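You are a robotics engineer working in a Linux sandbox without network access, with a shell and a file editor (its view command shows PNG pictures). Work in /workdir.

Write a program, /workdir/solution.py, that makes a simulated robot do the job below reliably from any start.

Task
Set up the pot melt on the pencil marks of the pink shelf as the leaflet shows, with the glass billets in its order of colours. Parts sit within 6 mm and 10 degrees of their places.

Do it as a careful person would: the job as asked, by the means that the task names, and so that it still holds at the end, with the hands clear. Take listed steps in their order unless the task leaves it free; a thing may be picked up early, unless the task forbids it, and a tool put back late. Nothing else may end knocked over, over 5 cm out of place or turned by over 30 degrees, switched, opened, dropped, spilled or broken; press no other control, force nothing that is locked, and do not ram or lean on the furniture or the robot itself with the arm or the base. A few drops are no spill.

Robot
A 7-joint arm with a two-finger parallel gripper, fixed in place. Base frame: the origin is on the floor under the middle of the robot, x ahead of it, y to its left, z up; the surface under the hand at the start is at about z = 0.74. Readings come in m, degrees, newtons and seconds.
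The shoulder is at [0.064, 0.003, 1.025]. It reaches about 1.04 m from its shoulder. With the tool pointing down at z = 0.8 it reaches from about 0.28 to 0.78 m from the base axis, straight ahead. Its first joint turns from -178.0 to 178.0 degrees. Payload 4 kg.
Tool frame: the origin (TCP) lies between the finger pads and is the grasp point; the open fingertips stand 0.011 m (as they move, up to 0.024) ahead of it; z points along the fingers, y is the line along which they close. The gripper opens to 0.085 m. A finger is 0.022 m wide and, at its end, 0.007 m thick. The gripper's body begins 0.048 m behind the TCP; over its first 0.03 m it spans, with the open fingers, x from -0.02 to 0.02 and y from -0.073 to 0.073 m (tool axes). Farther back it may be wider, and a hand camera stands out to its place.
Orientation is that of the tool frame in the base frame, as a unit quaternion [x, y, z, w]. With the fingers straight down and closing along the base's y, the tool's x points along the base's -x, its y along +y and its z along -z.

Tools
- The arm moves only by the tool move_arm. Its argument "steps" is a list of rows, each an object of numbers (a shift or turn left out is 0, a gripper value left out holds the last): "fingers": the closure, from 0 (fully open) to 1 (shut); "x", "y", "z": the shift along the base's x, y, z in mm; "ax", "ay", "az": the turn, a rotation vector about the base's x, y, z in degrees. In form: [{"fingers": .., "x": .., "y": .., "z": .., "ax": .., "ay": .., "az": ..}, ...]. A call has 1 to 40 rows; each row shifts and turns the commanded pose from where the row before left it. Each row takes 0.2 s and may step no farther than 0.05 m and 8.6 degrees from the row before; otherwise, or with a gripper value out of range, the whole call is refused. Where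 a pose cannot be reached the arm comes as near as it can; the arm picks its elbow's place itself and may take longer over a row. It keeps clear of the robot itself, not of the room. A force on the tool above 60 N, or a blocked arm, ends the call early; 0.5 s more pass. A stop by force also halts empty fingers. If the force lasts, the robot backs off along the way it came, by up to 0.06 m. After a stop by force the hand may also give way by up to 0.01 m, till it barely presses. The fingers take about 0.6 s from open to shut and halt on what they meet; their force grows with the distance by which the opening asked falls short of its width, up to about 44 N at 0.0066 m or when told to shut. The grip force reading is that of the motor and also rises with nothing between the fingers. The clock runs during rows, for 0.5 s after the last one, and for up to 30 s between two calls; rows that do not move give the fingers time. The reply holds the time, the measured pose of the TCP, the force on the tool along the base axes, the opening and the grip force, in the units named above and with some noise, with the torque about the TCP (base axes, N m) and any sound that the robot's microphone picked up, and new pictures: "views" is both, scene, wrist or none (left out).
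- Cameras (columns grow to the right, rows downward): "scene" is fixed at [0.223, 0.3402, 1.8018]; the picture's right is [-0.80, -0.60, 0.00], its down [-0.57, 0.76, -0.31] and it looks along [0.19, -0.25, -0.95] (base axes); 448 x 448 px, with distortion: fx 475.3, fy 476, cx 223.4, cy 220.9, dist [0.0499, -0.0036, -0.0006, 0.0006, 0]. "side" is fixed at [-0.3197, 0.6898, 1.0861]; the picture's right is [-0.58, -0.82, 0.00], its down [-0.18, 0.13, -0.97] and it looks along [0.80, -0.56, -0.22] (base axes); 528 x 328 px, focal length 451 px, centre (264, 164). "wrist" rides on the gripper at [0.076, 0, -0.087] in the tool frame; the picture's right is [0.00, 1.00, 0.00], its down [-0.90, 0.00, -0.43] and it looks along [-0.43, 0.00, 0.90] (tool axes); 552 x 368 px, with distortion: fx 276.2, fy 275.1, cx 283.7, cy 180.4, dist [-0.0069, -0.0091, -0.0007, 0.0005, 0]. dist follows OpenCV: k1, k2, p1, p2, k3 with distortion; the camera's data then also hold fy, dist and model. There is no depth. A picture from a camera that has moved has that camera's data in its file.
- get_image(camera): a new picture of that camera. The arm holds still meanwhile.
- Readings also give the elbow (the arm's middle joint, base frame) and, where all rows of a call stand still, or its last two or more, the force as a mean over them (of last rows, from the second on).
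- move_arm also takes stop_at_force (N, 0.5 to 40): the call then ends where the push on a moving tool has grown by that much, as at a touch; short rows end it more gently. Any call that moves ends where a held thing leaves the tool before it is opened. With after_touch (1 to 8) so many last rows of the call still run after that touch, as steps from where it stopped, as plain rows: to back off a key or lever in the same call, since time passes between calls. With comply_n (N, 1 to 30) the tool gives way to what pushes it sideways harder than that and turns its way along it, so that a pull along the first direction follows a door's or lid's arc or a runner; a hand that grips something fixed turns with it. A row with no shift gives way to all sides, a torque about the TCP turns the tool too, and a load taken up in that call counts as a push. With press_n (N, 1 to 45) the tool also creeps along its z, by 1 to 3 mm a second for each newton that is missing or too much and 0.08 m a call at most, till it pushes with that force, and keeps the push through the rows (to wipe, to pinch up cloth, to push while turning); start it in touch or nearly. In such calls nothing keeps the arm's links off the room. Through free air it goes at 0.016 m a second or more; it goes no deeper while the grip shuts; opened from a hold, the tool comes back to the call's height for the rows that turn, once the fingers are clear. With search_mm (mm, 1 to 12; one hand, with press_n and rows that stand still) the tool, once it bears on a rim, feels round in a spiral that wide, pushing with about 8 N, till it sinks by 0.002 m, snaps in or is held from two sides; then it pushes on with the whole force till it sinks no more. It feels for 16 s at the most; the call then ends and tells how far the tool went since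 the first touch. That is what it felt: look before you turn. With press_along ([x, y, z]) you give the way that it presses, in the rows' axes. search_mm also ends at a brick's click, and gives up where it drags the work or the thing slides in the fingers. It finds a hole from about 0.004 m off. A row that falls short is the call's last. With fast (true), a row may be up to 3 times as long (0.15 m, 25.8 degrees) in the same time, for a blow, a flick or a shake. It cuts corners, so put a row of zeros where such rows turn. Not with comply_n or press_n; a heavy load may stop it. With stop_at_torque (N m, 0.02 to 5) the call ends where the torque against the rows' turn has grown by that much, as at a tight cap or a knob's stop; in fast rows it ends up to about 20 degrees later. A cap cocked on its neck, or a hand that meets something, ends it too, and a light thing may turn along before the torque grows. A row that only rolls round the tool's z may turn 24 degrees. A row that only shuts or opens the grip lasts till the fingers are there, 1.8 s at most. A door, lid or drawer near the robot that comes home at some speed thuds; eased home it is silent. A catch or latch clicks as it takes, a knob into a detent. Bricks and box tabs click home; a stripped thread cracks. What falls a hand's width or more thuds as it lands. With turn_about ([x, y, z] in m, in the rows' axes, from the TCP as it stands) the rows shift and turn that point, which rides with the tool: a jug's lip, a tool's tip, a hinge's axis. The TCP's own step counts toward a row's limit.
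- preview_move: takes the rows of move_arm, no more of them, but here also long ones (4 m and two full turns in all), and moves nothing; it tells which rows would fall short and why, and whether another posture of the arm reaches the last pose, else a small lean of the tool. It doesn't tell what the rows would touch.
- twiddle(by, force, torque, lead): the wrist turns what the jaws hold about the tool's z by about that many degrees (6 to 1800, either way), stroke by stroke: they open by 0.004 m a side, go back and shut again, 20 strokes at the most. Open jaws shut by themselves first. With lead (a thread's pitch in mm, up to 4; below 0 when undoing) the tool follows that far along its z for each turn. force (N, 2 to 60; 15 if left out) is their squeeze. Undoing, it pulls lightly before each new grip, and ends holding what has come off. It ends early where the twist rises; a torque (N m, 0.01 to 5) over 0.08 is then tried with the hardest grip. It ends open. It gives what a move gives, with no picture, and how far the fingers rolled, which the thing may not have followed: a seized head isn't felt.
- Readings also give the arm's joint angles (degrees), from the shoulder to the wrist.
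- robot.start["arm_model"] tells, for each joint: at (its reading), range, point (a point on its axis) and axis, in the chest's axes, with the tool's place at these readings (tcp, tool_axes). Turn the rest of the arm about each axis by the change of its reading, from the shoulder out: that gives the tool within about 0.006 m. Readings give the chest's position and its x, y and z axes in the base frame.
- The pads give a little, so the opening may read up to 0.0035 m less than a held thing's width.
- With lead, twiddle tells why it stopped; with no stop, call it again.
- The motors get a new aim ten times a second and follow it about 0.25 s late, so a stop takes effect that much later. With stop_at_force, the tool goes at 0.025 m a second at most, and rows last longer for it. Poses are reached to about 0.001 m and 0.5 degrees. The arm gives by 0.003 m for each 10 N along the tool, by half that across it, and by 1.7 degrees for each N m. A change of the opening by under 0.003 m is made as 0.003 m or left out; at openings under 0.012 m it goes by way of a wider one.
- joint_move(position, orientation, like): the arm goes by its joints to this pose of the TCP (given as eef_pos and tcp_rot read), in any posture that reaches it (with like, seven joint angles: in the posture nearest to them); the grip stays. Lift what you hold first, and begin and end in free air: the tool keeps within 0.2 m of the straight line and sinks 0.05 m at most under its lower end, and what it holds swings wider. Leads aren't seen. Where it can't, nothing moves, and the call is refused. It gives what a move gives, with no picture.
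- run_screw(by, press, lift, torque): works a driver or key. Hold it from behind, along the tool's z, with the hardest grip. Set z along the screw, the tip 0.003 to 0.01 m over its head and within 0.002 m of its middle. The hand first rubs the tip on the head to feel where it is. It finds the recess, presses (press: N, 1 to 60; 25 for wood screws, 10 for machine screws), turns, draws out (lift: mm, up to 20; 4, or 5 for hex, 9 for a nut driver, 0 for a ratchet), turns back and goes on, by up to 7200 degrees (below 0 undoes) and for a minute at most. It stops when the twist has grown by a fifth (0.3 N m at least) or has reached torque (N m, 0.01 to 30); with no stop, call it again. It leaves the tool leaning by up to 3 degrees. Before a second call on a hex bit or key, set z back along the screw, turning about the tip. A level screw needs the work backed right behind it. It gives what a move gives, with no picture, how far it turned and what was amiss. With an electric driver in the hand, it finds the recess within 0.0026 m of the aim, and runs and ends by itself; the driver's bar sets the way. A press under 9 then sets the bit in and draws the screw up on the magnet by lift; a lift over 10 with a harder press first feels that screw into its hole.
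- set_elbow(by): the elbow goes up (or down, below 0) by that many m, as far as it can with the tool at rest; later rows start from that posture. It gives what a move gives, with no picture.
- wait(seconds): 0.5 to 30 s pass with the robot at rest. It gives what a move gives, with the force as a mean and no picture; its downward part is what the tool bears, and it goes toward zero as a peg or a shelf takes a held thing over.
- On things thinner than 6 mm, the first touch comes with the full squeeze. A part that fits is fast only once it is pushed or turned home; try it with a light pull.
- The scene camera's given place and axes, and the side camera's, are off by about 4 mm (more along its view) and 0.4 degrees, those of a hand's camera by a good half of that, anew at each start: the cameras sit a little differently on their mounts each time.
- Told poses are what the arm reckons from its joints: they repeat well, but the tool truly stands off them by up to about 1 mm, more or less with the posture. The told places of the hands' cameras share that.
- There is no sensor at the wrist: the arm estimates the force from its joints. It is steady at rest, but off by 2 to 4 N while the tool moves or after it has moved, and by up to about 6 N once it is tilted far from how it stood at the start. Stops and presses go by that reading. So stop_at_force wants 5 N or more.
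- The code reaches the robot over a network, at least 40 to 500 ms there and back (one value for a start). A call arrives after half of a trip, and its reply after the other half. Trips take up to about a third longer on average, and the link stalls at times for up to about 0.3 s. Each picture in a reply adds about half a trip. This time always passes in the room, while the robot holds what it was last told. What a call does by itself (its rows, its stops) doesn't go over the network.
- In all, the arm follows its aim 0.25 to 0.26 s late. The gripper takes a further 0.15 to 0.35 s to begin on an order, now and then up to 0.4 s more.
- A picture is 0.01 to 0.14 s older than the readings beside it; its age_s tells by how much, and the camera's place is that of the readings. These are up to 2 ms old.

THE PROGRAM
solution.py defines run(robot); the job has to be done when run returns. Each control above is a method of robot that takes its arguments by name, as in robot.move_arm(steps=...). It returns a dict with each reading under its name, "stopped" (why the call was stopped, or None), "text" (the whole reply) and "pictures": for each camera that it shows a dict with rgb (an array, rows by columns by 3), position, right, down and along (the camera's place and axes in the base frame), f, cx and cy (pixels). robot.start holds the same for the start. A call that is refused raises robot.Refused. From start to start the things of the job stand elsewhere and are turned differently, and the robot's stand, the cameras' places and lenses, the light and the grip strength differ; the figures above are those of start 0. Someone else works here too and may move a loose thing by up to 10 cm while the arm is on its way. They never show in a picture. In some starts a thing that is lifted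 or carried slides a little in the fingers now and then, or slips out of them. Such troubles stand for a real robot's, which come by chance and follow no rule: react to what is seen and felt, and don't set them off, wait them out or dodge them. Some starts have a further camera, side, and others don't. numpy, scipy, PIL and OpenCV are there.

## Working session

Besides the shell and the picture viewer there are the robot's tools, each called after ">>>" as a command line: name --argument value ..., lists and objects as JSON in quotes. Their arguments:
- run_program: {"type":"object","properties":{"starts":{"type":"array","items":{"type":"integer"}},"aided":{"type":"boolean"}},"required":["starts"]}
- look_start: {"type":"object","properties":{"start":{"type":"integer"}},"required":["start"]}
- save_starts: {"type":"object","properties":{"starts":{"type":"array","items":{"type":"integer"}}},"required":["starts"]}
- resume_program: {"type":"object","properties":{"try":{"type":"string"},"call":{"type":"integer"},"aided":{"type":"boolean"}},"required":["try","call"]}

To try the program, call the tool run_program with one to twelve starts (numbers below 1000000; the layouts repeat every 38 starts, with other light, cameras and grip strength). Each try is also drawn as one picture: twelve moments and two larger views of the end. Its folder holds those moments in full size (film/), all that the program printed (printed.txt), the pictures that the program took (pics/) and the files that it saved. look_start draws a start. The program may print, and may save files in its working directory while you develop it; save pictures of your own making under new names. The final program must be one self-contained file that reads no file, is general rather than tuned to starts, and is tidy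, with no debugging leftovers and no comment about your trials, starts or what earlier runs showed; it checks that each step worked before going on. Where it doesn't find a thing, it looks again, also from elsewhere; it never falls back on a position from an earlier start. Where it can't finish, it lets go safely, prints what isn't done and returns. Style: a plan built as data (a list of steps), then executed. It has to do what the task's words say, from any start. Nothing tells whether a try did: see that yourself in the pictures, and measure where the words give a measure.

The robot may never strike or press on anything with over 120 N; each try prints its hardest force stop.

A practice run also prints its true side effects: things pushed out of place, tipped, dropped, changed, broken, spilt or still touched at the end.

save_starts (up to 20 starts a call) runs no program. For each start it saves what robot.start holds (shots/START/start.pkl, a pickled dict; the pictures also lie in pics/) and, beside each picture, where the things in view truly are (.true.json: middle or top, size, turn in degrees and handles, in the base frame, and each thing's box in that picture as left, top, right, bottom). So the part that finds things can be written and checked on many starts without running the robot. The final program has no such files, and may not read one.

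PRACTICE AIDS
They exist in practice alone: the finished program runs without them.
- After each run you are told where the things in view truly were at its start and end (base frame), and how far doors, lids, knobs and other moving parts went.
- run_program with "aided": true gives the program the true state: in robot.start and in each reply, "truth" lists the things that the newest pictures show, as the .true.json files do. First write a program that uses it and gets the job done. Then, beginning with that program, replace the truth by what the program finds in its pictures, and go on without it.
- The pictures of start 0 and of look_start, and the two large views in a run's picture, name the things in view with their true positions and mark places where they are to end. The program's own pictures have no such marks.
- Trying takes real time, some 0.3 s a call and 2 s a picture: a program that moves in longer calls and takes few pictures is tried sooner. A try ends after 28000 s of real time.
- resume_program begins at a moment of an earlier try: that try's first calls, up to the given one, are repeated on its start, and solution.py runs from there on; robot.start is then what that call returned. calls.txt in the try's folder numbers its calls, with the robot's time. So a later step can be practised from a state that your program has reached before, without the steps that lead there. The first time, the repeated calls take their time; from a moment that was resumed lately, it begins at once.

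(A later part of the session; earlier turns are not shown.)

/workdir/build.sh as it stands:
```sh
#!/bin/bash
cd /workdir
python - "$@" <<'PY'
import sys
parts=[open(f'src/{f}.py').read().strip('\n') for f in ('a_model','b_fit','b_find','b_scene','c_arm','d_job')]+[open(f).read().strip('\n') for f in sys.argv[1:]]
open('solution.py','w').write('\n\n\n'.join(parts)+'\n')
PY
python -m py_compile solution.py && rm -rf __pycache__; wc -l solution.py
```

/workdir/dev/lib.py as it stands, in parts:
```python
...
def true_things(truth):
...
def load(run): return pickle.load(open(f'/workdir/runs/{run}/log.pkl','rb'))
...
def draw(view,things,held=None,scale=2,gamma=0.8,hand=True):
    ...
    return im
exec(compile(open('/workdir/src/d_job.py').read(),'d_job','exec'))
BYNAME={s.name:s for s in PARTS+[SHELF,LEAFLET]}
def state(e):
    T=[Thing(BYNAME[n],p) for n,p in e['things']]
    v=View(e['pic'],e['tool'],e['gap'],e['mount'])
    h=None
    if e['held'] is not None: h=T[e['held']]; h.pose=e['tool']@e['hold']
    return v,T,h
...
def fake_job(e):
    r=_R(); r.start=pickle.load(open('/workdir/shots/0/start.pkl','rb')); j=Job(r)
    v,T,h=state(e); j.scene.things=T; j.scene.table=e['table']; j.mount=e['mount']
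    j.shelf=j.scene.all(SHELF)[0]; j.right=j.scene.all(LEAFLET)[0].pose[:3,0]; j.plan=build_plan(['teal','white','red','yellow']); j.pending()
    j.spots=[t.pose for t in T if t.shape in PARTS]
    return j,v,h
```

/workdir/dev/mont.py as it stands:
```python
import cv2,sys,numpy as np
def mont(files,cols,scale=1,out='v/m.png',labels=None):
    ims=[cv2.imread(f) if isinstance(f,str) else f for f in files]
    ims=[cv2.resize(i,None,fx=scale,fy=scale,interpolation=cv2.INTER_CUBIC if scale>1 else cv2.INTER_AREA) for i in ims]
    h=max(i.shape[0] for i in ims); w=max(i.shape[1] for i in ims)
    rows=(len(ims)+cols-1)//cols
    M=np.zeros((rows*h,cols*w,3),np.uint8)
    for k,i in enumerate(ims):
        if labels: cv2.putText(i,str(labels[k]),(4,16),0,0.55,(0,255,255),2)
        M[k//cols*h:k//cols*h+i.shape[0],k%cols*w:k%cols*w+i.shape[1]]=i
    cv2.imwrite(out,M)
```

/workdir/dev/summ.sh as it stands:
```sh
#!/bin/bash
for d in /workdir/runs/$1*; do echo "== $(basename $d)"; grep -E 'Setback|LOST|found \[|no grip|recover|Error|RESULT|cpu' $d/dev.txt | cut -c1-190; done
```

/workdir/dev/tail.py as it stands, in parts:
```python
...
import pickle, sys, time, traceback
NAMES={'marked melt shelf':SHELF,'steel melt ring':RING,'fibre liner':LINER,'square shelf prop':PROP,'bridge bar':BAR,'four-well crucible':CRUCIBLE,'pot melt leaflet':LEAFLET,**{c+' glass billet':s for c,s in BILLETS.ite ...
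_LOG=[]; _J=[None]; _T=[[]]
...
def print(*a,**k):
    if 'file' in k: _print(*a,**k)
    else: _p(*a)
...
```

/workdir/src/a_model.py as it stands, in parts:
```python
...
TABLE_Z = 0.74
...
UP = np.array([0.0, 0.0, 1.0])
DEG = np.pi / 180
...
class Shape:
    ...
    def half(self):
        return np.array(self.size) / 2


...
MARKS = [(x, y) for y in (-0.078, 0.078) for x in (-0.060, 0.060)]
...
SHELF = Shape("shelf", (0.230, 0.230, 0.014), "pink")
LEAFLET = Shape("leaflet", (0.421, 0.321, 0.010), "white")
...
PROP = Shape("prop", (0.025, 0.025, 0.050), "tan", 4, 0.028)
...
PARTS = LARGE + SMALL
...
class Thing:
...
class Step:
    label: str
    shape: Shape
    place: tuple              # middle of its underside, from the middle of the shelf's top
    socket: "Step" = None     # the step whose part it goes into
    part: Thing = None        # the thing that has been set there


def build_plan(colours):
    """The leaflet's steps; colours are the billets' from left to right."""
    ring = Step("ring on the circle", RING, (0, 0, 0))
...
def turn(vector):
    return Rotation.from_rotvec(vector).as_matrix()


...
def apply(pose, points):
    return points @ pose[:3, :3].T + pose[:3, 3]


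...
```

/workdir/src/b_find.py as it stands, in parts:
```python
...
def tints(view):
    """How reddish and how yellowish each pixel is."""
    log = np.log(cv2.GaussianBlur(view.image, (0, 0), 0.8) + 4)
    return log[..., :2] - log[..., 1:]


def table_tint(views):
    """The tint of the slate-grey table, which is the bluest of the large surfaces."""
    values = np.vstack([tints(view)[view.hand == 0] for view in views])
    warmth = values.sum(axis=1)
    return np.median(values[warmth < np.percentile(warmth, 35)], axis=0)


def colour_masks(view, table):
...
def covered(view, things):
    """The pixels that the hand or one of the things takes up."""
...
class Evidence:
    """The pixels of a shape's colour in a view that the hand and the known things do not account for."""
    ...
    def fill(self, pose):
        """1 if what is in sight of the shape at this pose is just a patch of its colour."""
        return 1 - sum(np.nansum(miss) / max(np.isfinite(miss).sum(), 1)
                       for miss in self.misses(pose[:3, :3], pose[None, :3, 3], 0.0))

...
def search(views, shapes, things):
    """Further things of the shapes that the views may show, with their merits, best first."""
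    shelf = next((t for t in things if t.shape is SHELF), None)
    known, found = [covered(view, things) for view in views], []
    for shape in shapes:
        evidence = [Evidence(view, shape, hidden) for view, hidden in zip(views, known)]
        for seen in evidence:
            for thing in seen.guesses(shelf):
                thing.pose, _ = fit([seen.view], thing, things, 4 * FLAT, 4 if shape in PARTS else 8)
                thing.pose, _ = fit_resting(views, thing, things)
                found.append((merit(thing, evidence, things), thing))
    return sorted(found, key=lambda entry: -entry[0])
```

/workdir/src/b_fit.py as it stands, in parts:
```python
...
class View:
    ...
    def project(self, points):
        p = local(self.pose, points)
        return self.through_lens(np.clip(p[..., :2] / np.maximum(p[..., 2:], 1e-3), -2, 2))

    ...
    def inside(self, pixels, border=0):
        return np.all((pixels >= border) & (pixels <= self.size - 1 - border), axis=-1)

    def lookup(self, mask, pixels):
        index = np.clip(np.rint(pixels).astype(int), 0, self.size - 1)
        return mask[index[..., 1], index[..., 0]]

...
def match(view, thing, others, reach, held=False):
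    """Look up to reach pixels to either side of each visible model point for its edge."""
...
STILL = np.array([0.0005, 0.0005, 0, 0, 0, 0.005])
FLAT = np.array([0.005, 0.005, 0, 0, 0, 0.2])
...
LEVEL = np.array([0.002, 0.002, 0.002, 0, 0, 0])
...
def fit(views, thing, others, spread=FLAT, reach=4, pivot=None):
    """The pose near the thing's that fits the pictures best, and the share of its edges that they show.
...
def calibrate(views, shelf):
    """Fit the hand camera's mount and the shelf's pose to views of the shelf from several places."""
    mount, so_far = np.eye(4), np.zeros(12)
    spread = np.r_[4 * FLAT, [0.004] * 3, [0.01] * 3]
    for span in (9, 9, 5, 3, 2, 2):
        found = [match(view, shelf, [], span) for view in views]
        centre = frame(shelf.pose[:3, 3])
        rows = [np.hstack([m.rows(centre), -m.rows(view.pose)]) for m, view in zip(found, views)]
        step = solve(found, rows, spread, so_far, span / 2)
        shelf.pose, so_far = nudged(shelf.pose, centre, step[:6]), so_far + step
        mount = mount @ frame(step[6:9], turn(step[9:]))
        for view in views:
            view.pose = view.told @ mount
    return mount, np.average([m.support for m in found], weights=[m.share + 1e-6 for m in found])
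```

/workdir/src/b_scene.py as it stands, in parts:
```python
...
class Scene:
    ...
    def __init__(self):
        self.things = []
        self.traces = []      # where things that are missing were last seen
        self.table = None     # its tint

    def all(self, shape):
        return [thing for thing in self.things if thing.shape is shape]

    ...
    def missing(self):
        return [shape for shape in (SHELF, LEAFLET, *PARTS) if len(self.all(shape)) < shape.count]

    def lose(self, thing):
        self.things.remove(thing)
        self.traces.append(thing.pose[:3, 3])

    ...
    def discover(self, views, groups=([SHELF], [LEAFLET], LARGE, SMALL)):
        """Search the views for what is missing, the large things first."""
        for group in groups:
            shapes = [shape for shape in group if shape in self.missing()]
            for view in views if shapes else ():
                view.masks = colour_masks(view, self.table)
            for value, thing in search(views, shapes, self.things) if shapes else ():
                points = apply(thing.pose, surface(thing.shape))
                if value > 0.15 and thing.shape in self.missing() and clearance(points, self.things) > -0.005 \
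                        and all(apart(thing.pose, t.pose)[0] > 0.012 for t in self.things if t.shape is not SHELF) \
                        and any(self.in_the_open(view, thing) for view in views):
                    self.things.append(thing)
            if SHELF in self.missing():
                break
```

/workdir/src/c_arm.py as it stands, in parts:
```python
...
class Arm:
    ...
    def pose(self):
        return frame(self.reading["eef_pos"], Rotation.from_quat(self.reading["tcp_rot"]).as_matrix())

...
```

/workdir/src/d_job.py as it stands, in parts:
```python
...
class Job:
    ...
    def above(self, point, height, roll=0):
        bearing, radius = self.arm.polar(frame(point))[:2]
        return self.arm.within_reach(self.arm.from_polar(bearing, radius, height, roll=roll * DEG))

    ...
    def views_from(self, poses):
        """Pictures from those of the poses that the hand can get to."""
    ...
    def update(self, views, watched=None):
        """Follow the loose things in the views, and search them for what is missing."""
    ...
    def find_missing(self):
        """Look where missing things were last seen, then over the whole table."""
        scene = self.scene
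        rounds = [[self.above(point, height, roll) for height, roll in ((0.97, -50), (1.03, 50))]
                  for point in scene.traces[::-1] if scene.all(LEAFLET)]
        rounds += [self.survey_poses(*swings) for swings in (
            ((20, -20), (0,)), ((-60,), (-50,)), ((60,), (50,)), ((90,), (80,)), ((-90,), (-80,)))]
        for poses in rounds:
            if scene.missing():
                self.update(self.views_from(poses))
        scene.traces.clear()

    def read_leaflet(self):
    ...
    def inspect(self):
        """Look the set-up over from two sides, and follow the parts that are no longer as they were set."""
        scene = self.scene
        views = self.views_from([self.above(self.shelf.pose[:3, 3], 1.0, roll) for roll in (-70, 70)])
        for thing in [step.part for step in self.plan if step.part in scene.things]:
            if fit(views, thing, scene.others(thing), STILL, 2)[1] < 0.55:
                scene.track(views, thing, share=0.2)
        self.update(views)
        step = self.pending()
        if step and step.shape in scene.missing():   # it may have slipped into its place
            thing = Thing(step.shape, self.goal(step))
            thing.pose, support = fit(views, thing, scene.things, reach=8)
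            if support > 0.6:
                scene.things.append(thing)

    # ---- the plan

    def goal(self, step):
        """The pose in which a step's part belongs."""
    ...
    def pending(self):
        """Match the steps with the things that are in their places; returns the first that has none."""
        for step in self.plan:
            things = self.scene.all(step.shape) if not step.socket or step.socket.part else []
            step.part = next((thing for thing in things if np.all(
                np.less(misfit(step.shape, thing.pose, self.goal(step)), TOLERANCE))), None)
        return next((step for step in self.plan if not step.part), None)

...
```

```bash
cd /workdir && dev/summ.sh 011
```

```text
== 011_start111
[322]   LOST crucible [621.3, 310.1, 755.0] pic 43 track err [-40.7, 70.1, 0.0] tilt 0
[322] Setback: the crucible or a thing next to it is not where it was
[349]   found [('crucible', 'err [0.8, 0.2, 0.0] tilt 0')] missing [] pic 47
[541] RESULT undone []
[541] cpu 17 pics 70
== 011_start112
[281] Setback: the move was stopped: stopped in row 5: the held thing left the tool; the commanded pose is now the measured one
[281]    recover: gap 0.0 tool [333.8, 685.9, 831.1] origin [335.3, 687.3, 746.0]
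[281]   LOST bridge bar [334.5, 687.2, 809.3] pic 39 recover err [-0.5, 0.2, 63.3] tilt 0
[310]   found [('bridge bar', 'err [0.1, -0.0, 0.0] tilt 0')] missing [] pic 43
[493] RESULT undone []
[493] cpu 19 pics 70
== 011_start113
[75]   found [('leaflet', 'err [-10.8, 0.3, 8.5] tilt 0'), ('prop', 'err [1.2, 0.7, 0.0] tilt 0')] missing [] pic 11
[489] RESULT undone []
[489] cpu 22 pics 67
== 011_start114
[120]   LOST fibre liner [349.2, -158.7, 759.0] pic 16 track err [-72.8, -66.7, 0.0] tilt 0
[120] Setback: the fibre liner or a thing next to it is not where it was
[535] RESULT undone []
[535] cpu 23 pics 65
== 011_start115
[465] RESULT undone []
[465] cpu 18 pics 66
== 011_start116
[557] RESULT undone []
[557] cpu 17 pics 65
== 011_start117
[466] RESULT undone []
[466] cpu 18 pics 65
== 011_start118
[498] RESULT undone []
[498] cpu 20 pics 72
== 011_start119
[66] Setback: the shelf is not in sight
[130] Setback: the shelf is not in sight
[193] Setback: the shelf is not in sight
[285] Setback: the shelf is not in sight
[287] RESULT undone ['all steps']
[287] cpu 5 pics 44
== 011_start120
[78] Setback: the move was stopped: stopped in row 5: the held thing left the tool; the commanded pose is now the measured one
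[78]    recover: gap 0.0 tool [410.5, 292.3, 833.4] origin [347.1, 292.6, 752.5]
[78]   LOST steel ring [347.0, 292.9, 817.4] pic 11 recover err [-1.0, -0.1, 65.4] tilt 0
[93]   found [('steel ring', 'err [-0.7, 0.4, 0.5] tilt 0')] missing [] pic 13
[309] Setback: the move was stopped: stopped in row 5: the held thing left the tool; the commanded pose is now the measured one
[309]    recover: gap 0.0 tool [579.1, 456.2, 831.1] origin [579.4, 456.1, 746.0]
[309]   LOST bridge bar [579.3, 456.6, 811.1] pic 43 recover err [-1.7, 0.6, 65.1] tilt 0
[336]   found [('bridge bar', 'err [-1.0, 1.3, 0.0] tilt 0')] missing [] pic 47
[526] RESULT undone []
[526] cpu 22 pics 74
== 011_start121
[536] RESULT undone []
[536] cpu 20 pics 71
== 011_start122
[304]   LOST bridge bar [275.6, 645.1, 746.0] pic 35 track err [60.6, 23.1, 0.0] tilt 0
[304] Setback: the bridge bar or a thing next to it is not where it was
[333]   found [('bridge bar', 'err [0.7, 0.9, 0.0] tilt 0')] missing [] pic 39
[618] RESULT undone []
[618] cpu 18 pics 70
```

```bash
cd /workdir/dev && cat > t33.py <<'EOF'
from lib import *
L=load('011_start119')
ims=[]
for i in range(4):
    e=L[i]; v,T,h=state(e); ims.append(draw(v,[],scale=1,gamma=1))
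cv2.imwrite('../v/a.png',np.vstack([np.hstack(ims[:2]),np.hstack(ims[2:])]))
views=[state(L[i])[0] for i in range(11)]
for i in range(4):
    tb=table_tint(views[:i+1]); v=views[i]
    sh=[t for t in true_things(L[i]['truth']) if t.shape is SHELF]
    if sh:
        px=v.project(apply(sh[0].pose,np.array([(x,y,0.007) for x in (-.1,0,.1) for y in (-.1,0,.1)])))
        print(i,tb,(v.lookup(tints(v),px)-tb)[v.inside(px)].T, v.lookup(v.image,px)[4])
        v.masks=colour_masks(v,tb)
        print([(round(m,2),t.pose[:3,3]) for m,t in search([v],[SHELF],[])])
EOF
python t33.py
```

```text
0 [0.01 0.01] [[0.14 0.13 0.13 0.13 0.13 0.13 0.13 0.13 0.13]
 [0.05 0.06 0.06 0.06 0.07 0.06 0.07 0.06 0.06]] [198.58 173.16 159.29]
[(np.float64(-0.1), array([0.36, 0.5 , 0.75])), (np.float64(-0.33), array([0.37, 0.5 , 0.75]))]
1 [0.01 0.01] [[0.13 0.13 0.13 0.13 0.13 0.13 0.14 0.14 0.13]
 [0.07 0.07 0.06 0.07 0.07 0.07 0.07 0.07 0.07]] [184.23 160.37 146.91]
[(np.float64(-0.02), array([0.36, 0.5 , 0.75])), (np.float64(-0.23), array([0.36, 0.5 , 0.75]))]
2 [0.01 0.01] [[ 0.04  0.08  0.13  0.13  0.13  0.13]
 [ 0.08 -0.07  0.06  0.07  0.06  0.06]] [206.19 179.34 167.  ]
[(0.0, array([0.37, 0.5 , 0.75])), (np.float64(-0.13), array([0.39, 0.54, 0.75]))]
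3 [0.01 0.01] [] [18.75 18.22 16.51]
[]
```

View /workdir/v/a.png

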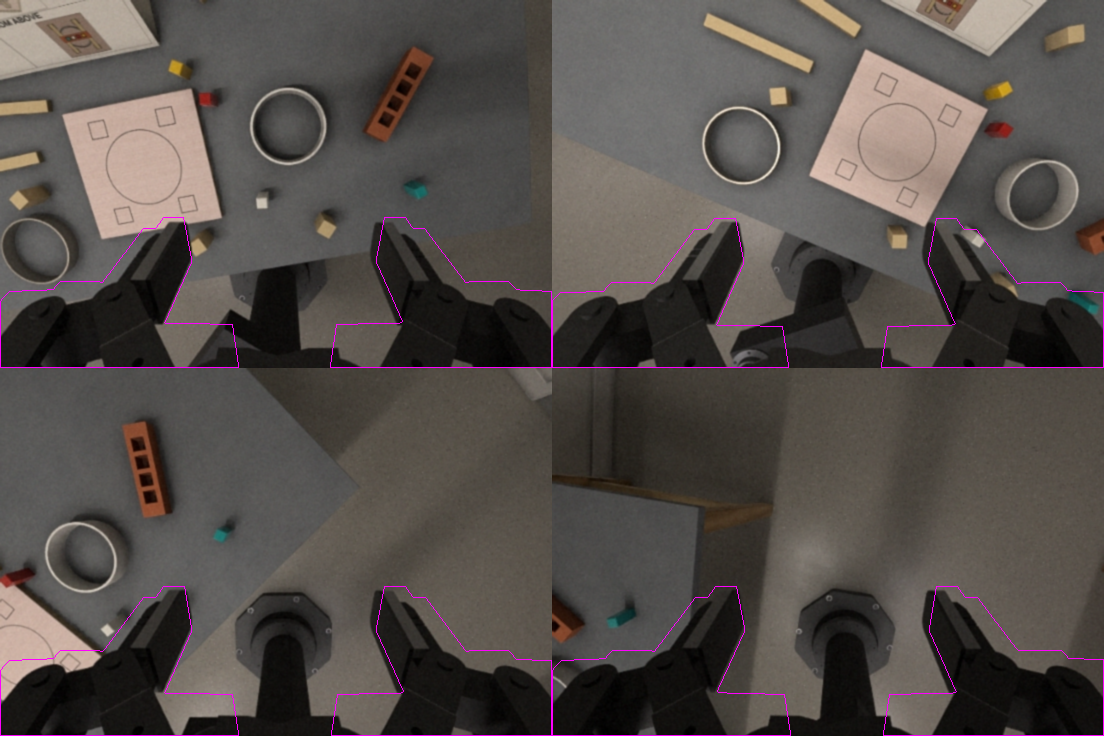

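```bash
cd /workdir/dev && cat > t34.py <<'EOF'
from lib import *
for run in sorted(glob.glob('/workdir/runs/01[01]_*')):
    L=load(os.path.basename(run))
    views=[]
    for i in range(3):
        if L[i]['things']: break
        v=state(L[i])[0]; views.append(v); tb=table_tint(views); v.masks=colour_masks(v,tb)
        ev=Evidence(v,SHELF,covered(v,[])); out=[]
        for m,t in search([v],[SHELF],[])[:2]:
            f=match(v,t,[],2)
            p,s=fit([v],t,[],np.array([0.02,0.02,0.006,0.01,0.01,0.5]),4)
            out.append(f'm {m:.2f} share {f.share:.2f} sup {f.support:.2f} fill {ev.fill(t.pose):.2f} zfree {s:.2f} {1000*(p[2,3]-0.747):.1f}')
        if out: print(run[-3:],i,' | '.join(out))
EOF
python t34.py
```

```text
103 0 m 0.54 share 1.00 sup 1.00 fill 0.94 zfree 1.00 -0.9 | m 0.20 share 1.00 sup 0.68 fill 0.92 zfree 0.68 -1.0
104 1 m 0.55 share 0.97 sup 0.97 fill 0.99 zfree 1.00 3.4 | m 0.23 share 0.97 sup 0.65 fill 0.99 zfree 0.67 3.4
105 0 m -0.44 share 0.66 sup 0.13 fill 0.60 zfree 0.13 1.4 | m -0.62 share 0.65 sup 0.12 fill 0.33 zfree 0.11 -2.0
105 1 m 0.45 share 0.98 sup 0.99 fill 0.86 zfree 1.00 -2.1 | m 0.14 share 0.98 sup 0.68 fill 0.86 zfree 0.68 -2.2
106 0 m 0.48 share 0.94 sup 0.99 fill 0.92 zfree 1.00 -2.9 | m 0.15 share 0.93 sup 0.66 fill 0.90 zfree 0.66 -2.8
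107 2 m 0.51 share 1.00 sup 1.00 fill 0.92 zfree 1.00 -1.8 | m 0.19 share 1.00 sup 0.68 fill 0.92 zfree 0.68 -1.8
108 0 m 0.36 share 0.79 sup 1.00 fill 0.86 zfree 1.00 -0.3 | m 0.08 share 0.86 sup 0.63 fill 0.86 zfree 0.63 0.1
109 0 m -0.74 share 0.76 sup 0.12 fill 0.31 zfree 0.10 -1.6 | m -0.86 share 0.85 sup 0.14 fill 0.26 zfree 0.13 -3.7
109 2 m 0.52 share 0.93 sup 1.00 fill 0.96 zfree 1.00 0.8 | m 0.17 share 0.94 sup 0.66 fill 0.92 zfree 0.66 0.8
110 1 m 0.56 share 1.00 sup 1.00 fill 0.96 zfree 1.00 1.1 | m 0.24 share 1.00 sup 0.68 fill 0.96 zfree 0.68 1.3
111 0 m 0.43 share 0.88 sup 0.99 fill 0.90 zfree 0.99 -0.8 | m 0.16 share 0.83 sup 0.70 fill 0.89 zfree 0.71 -0.7
112 0 m 0.57 share 0.97 sup 1.00 fill 0.99 zfree 1.00 1.2 | m 0.25 share 0.97 sup 0.67 fill 0.99 zfree 0.67 1.1
113 0 m 0.53 share 1.00 sup 1.00 fill 0.93 zfree 1.00 -1.5 | m 0.19 share 1.00 sup 0.68 fill 0.91 zfree 0.68 -1.5
114 1 m 0.31 share 0.99 sup 0.89 fill 0.82 zfree 1.00 -5.1 | m -0.01 share 0.99 sup 0.57 fill 0.82 zfree 0.68 -5.0
115 2 m 0.41 share 0.99 sup 0.98 fill 0.84 zfree 1.00 -3.7 | m 0.10 share 0.99 sup 0.66 fill 0.84 zfree 0.67 -3.5
116 0 m 0.35 share 0.74 sup 0.99 fill 0.88 zfree 0.99 2.1 | m 0.10 share 0.75 sup 0.67 fill 0.87 zfree 0.67 2.1
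116 1 m 0.56 share 0.99 sup 0.99 fill 0.97 zfree 1.00 3.0 | m 0.25 share 0.99 sup 0.68 fill 0.97 zfree 0.69 2.9
117 1 m 0.49 share 0.91 sup 0.96 fill 0.98 zfree 1.00 3.6 | m 0.17 share 0.92 sup 0.62 fill 0.96 zfree 0.65 3.5
118 0 m -0.72 share 0.96 sup 0.13 fill 0.52 zfree 0.15 6.3 | m -0.84 share 0.95 sup 0.16 fill 0.36 zfree 0.15 1.1
118 1 m -0.78 share 0.93 sup 0.22 fill 0.33 zfree 0.22 -2.3 | m -0.79 share 0.96 sup 0.13 fill 0.44 zfree 0.15 1.8
119 0 m -0.10 share 0.96 sup 0.62 fill 0.67 zfree 1.00 -8.5 | m -0.33 share 0.96 sup 0.44 fill 0.62 zfree 0.67 -8.4
119 1 m -0.02 share 1.00 sup 0.63 fill 0.75 zfree 1.00 -7.8 | m -0.23 share 1.00 sup 0.42 fill 0.76 zfree 0.68 -7.7
119 2 m 0.00 share 0.22 sup 0.97 fill 0.71 zfree 0.97 0.5 | m -0.13 share 0.27 sup 0.19 fill 0.72 zfree 0.20 0.6
120 0 m 0.53 share 0.95 sup 1.00 fill 0.96 zfree 1.00 0.2 | m 0.22 share 0.92 sup 0.69 fill 0.95 zfree 0.69 0.3
121 0 m 0.41 share 0.76 sup 0.98 fill 0.97 zfree 0.98 1.3 | m 0.18 share 0.76 sup 0.66 fill 0.97 zfree 0.67 1.6
121 2 m -0.62 share 0.69 sup 0.12 fill 0.38 zfree 0.11 -1.2 | m -0.66 share 0.82 sup 0.21 fill 0.39 zfree 0.22 -3.7
122 0 m 0.38 share 0.86 sup 0.99 fill 0.85 zfree 1.00 1.9 | m 0.10 share 0.91 sup 0.67 fill 0.84 zfree 0.68 1.8
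```

```bash
cd /workdir && cat > dev/sub.py <<'EOF'
def sub(p,*pairs):
    p='/workdir/'+p; s=open(p).read()
    for a,b in pairs:
        assert s.count(a)==1,(p,a,s.count(a))
        s=s.replace(a,b)
    open(p,'w').write(s)
EOF
cd dev && python - <<'PY'
from sub import sub
sub('src/b_find.py',("""        evidence = [Evidence(view, shape, hidden) for view, hidden in zip(views, known)]
""","""        evidence = [Evidence(view, shape, hidden) for view, hidden in zip(views, known)]
        spread = 4 * (FLAT + LEVEL if shape is SHELF else FLAT)   # the shelf is sought before the mount is known
"""),("thing, things, 4 * FLAT, 4 if shape in PARTS else 8)","thing, things, spread, 4 if shape in PARTS else 8)"))
sub('src/b_fit.py',("""    spread = np.r_[4 * FLAT, [0.004] * 3, [0.01] * 3]
""","""    spread = np.r_[4 * FLAT, 0.004, 0.004, 0.007, [0.01] * 3]
    shelf.pose[2, 3] = TABLE_Z + SHELF.half[2]
"""))
sub('src/b_scene.py',("self.traces = []      # where things that are missing were last seen","self.lost = []        # the things that have gone missing, as they were last seen"),
("self.traces.append(thing.pose[:3, 3])","self.lost.append(thing)"),
("""                    self.things.append(thing)
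            if SHELF in self.missing():
                break""","""                    self.add(thing)
            if SHELF in self.missing():
                break"""),
("""    def lose(self, thing):""","""    def add(self, thing):
        self.things.append(thing)
        self.lost = [lost for lost in self.lost if lost.shape in self.missing()]

    def lose(self, thing):"""))
sub('src/d_job.py',("""        rounds = [[self.above(point, height, roll) for height, roll in ((0.97, -50), (1.03, 50))]
                  for point in scene.traces[::-1] if scene.all(LEAFLET)]""","""        rounds = [[self.above(lost.pose[:3, 3], height, roll) for height, roll in ((0.97, -50), (1.03, 50))]
                  for lost in scene.lost[::-1] if scene.all(LEAFLET)]"""),
("""                self.update(self.views_from(poses))
        scene.traces.clear()
""","""                self.update(self.views_from(poses))
"""),
("""        step = self.pending()
        if step and step.shape in scene.missing():   # it may have slipped into its place
            thing = Thing(step.shape, self.goal(step))
            thing.pose, support = fit(views, thing, scene.things, reach=8)
            if support > 0.6:
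                scene.things.append(thing)
""","""        self.pending()
        for lost, step in itertools.product(scene.lost, self.plan):   # it may have dropped into a place
            if lost in scene.lost and step.shape.size == lost.shape.size and step.is_open():
                thing = Thing(lost.shape, self.goal(step))
                if np.hypot(*(thing.pose - lost.pose)[:2, 3]) < 0.012:
                    thing.pose, support = fit(views, thing, scene.things, FLAT if not step.socket else 4 * STILL)
                    if support > 0.6:
                        scene.add(thing)
"""),
("things = self.scene.all(step.shape) if not step.socket or step.socket.part else []","things = self.scene.all(step.shape) if step.is_open() else []"))
sub('src/a_model.py',("""    part: Thing = None        # the thing that has been set there
""","""    part: Thing = None        # the thing that has been set there

    def is_open(self):
        return not self.socket or bool(self.socket.part)
"""))
PY
cat > t35.py <<'EOF'
from lib import *
# hypothesis test: support for absent / present parts at their places in inspect pictures
for run in sorted(glob.glob('/workdir/runs/01[01]_*')):
    L=load(os.path.basename(run))
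    idx=[i for i,e in enumerate(L) if e['tag']=='inspect']
    for i in idx[::2]:
        try: j,v,h=fake_job(L[i])
        except Exception: continue
        views=[v,state(L[i+1])[0]]; out=[]
        for st in j.plan:
            if not st.is_open() or st.shape is PROP: continue
            o=[t for t in j.scene.things if t is not st.part]
            p,s=fit(views,Thing(st.shape,j.goal(st)),o,FLAT if not st.socket else 4*STILL)
            out.append(f"{st.label[:3]}{'+' if st.part else '-'}{s:.2f}")
        print(run[-3:],i,' '.join(out))
EOF
python t35.py
```

```text
(no output)
```

```bash
cd /workdir/dev && sed -i "s/idx=\[i for i,e in enumerate(L) if e\['tag'\]=='inspect'\]/idx=[int(l.split()[-1]) for l in open(run+('\/dev.txt' if os.path.exists(run+'\/dev.txt') else '\/printed.txt')) if 'inspect pic' in l]/; s/for i in idx\[::2\]/for i in idx/" t35.py && python t35.py
```

```text
103 62 rin+0.85 lin+0.92 bar+0.95 bar+0.90 cru+0.93 yel+0.96 red+0.86 whi+0.97 tea+0.85
104 67 rin+0.91 lin+0.88 bar+0.90 bar+0.93 cru+0.92 yel+0.83 red+0.79 whi+0.96 tea+0.92
105 29 rin+0.89 lin+0.91 bar-0.44 bar-0.44 cru-0.22
105 71 rin+0.86 lin+0.93 bar+0.96 bar+0.96 cru+0.94 yel+0.86 red+0.76 whi+0.91 tea+0.85
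106 43 rin+0.83 lin+0.86 bar+0.92 bar-0.40 cru-0.31
106 71 rin+0.81 lin+0.89 bar+0.77 bar+0.85 cru+0.93 yel+0.86 red+0.73 whi+0.91 tea+0.83
107 64 rin+0.87 lin+0.93 bar+0.94 bar+0.95 cru+0.92 yel+0.82 red+0.78 whi+0.86 tea+0.83
108 68 rin+0.91 lin+0.89 bar+0.92 bar+0.92 cru-0.63
108 119 rin+0.89 lin+0.89 bar+0.87 bar+0.92 cru+0.90 yel-0.57 red-0.71 whi-0.39 tea-0.24
108 140 rin+0.90 lin+0.91 bar+0.92 bar+0.90 cru-0.89
108 144 rin+0.91 lin+0.91 bar+0.90 bar+0.94 cru-0.88
108 148 rin+0.91 lin+0.92 bar+0.91 bar+0.91 cru-0.89
109 67 rin+0.86 lin+0.91 bar+0.87 bar+0.89 cru+0.89 yel+0.95 red+0.88 whi+0.94 tea+0.81
110 74 rin+0.79 lin+0.86 bar+0.82 bar+0.89 cru+0.92 yel+0.87 red+0.79 whi+0.90 tea+0.82
111 44 rin+0.80 lin+0.80 bar+0.82 bar+0.86 cru-0.23
111 68 rin+0.81 lin+0.87 bar+0.92 bar+0.84 cru+0.92 yel+0.79 red+0.71 whi+0.90 tea+0.83
112 40 rin+0.86 lin+0.84 bar+0.96 bar-0.46 cru-0.24
112 68 rin+0.83 lin+0.87 bar+0.95 bar+0.96 cru+0.90 yel+0.86 red+0.76 whi+0.88 tea+0.79
113 65 rin+0.91 lin+0.91 bar+0.96 bar+0.96 cru+0.91 yel+0.83 red+0.80 whi+0.84 tea+0.87
114 17 rin+0.84 lin-0.61 bar-0.27 bar-0.31 cru-0.25
114 63 rin+0.93 lin+0.64 bar+0.87 bar+0.86 cru+0.92 yel+0.83 red+0.85 whi+0.89 tea+0.80
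115 64 rin+0.74 lin+0.89 bar+0.95 bar+0.92 cru+0.88 yel+0.81 red+0.75 whi+0.80 tea+0.77
116 63 rin+0.91 lin+0.89 bar+0.93 bar+0.90 cru+0.95 yel+0.86 red+0.84 whi+0.96 tea+0.74
117 63 rin+0.84 lin+0.91 bar+0.87 bar+0.85 cru+0.94 yel+0.88 red+0.79 whi+0.92 tea+0.88
118 70 rin+0.95 lin+0.92 bar+0.92 bar+0.93 cru+0.91 yel+0.85 red+0.68 whi+0.95 tea+0.91
120 44 rin+0.93 lin+0.87 bar+0.97 bar-0.48 cru-0.39
120 72 rin+0.93 lin+0.91 bar+0.96 bar+0.96 cru+0.92 yel+0.92 red+0.82 whi+0.94 tea+0.79
121 69 rin+0.72 lin+0.80 bar+0.95 bar+0.95 cru+0.92 yel+0.86 red+0.69 whi+0.83 tea+0.80
122 36 rin+0.79 lin+0.92 bar-0.31 bar-0.51 cru-0.29
122 68 rin+0.80 lin+0.94 bar+0.95 bar+0.90 cru+0.94 yel+0.89 red+0.90 whi+0.95 tea+0.92
```

```bash
cd /workdir/dev && python - <<'PY'
from sub import sub
sub('src/d_job.py',("""                    if support > 0.6:
                        scene.add(thing)""","""                    if support > (0.72 if thing.shape.wall else 0.6):   # an empty ring shows many of the liner's edges
                        scene.add(thing)"""))
PY
cat > judge.py <<'EOF'
"""judge from the last aided picture truth in log.pkl (or pasted lists)"""
from lib import *
def judge(items):
    g=lambda n:[t for t in items if t[0]==n]
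    sh=g('marked melt shelf')[0]; R=turn(UP*sh[2]*DEG)
    loc=lambda t:(np.array(t[1])-sh[1])@R*1000
    worst=(0,''); wa=(0,'')
    def chk(t,places,z,sym,base=0):
        nonlocal worst,wa
        p=loc(t); d=min(np.hypot(p[0]-x,p[1]-y) for x,y in places); d=np.hypot(d,p[2]-z)
        worst=max(worst,(d,t[0]))
        if sym: a=abs((t[2]-sh[2]-base+sym/2)%sym-sym/2); wa=max(wa,(a,t[0]))
    for t in g('steel melt ring'): chk(t,[(0,0)],19.5,0)
    for t in g('fibre liner'): chk(t,[(0,0)],26,0)
    for t in g('square shelf prop'): chk(t,np.array(MARKS)*1000,32,90)
    for t in g('bridge bar'): chk(t,[(60,0),(-60,0)],63,180)
    for t in g('four-well crucible'): chk(t,[(0,0)],84,180)
    s=np.sign(loc(g('yellow glass billet')[0])[0]) if g('yellow glass billet') else 1
    for c,x in zip(('teal','white','red','yellow'),(-42,-14,14,42)):
        for t in g(c+' glass billet'): chk(t,[(s*x,0)],100,90)
    return f"n={len([t for t in items if t[0] in NAMES])} worst {worst[0]:.1f} mm ({worst[1]}) {wa[0]:.0f} deg ({wa[1]})"
if __name__=='__main__':
    for run in sorted(glob.glob(f'/workdir/runs/{sys.argv[1]}*')):
        try:
            L=load(os.path.basename(run)); tr=max((e['truth'] for e in L[-2:]),key=len)
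            print(run[-6:],judge([(t['name'],t['centre'],t['yaw']) for t in tr]))
        except Exception as x: print(run[-6:],'?',repr(x))
EOF
python judge.py 011; cd ..; ./build.sh dev/tail.py; ls runs/011_start120; tail -3 runs/011_start120/calls.txt
```

```text
art111 n=15 worst 2.9 mm (teal glass billet) 1 deg (yellow glass billet)
art112 n=15 worst 3.1 mm (teal glass billet) 0 deg (yellow glass billet)
art113 n=15 worst 2.2 mm (square shelf prop) 1 deg (teal glass billet)
art114 n=15 worst 197.3 mm (fibre liner) 1 deg (teal glass billet)
art115 n=15 worst 1.9 mm (white glass billet) 1 deg (white glass billet)
art116 n=15 worst 2.7 mm (square shelf prop) 1 deg (square shelf prop)
art117 n=15 worst 4.8 mm (red glass billet) 1 deg (square shelf prop)
art118 n=15 worst 2.6 mm (square shelf prop) 1 deg (red glass billet)
art119 n=14 worst 521.4 mm (teal glass billet) 89 deg (bridge bar)
art120 n=15 worst 2.2 mm (yellow glass billet) 1 deg (white glass billet)
art121 n=15 worst 3.7 mm (red glass billet) 1 deg (teal glass billet)
art122 n=15 worst 3.0 mm (fibre liner) 1 deg (white glass billet)
1503 solution.py
calls.txt
dev.txt
film
film.png
log.pkl
pics
printed.txt
solution.py
332 520.9 s get_image
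333 525.6 s move_arm
334 525.8 s get_image
```

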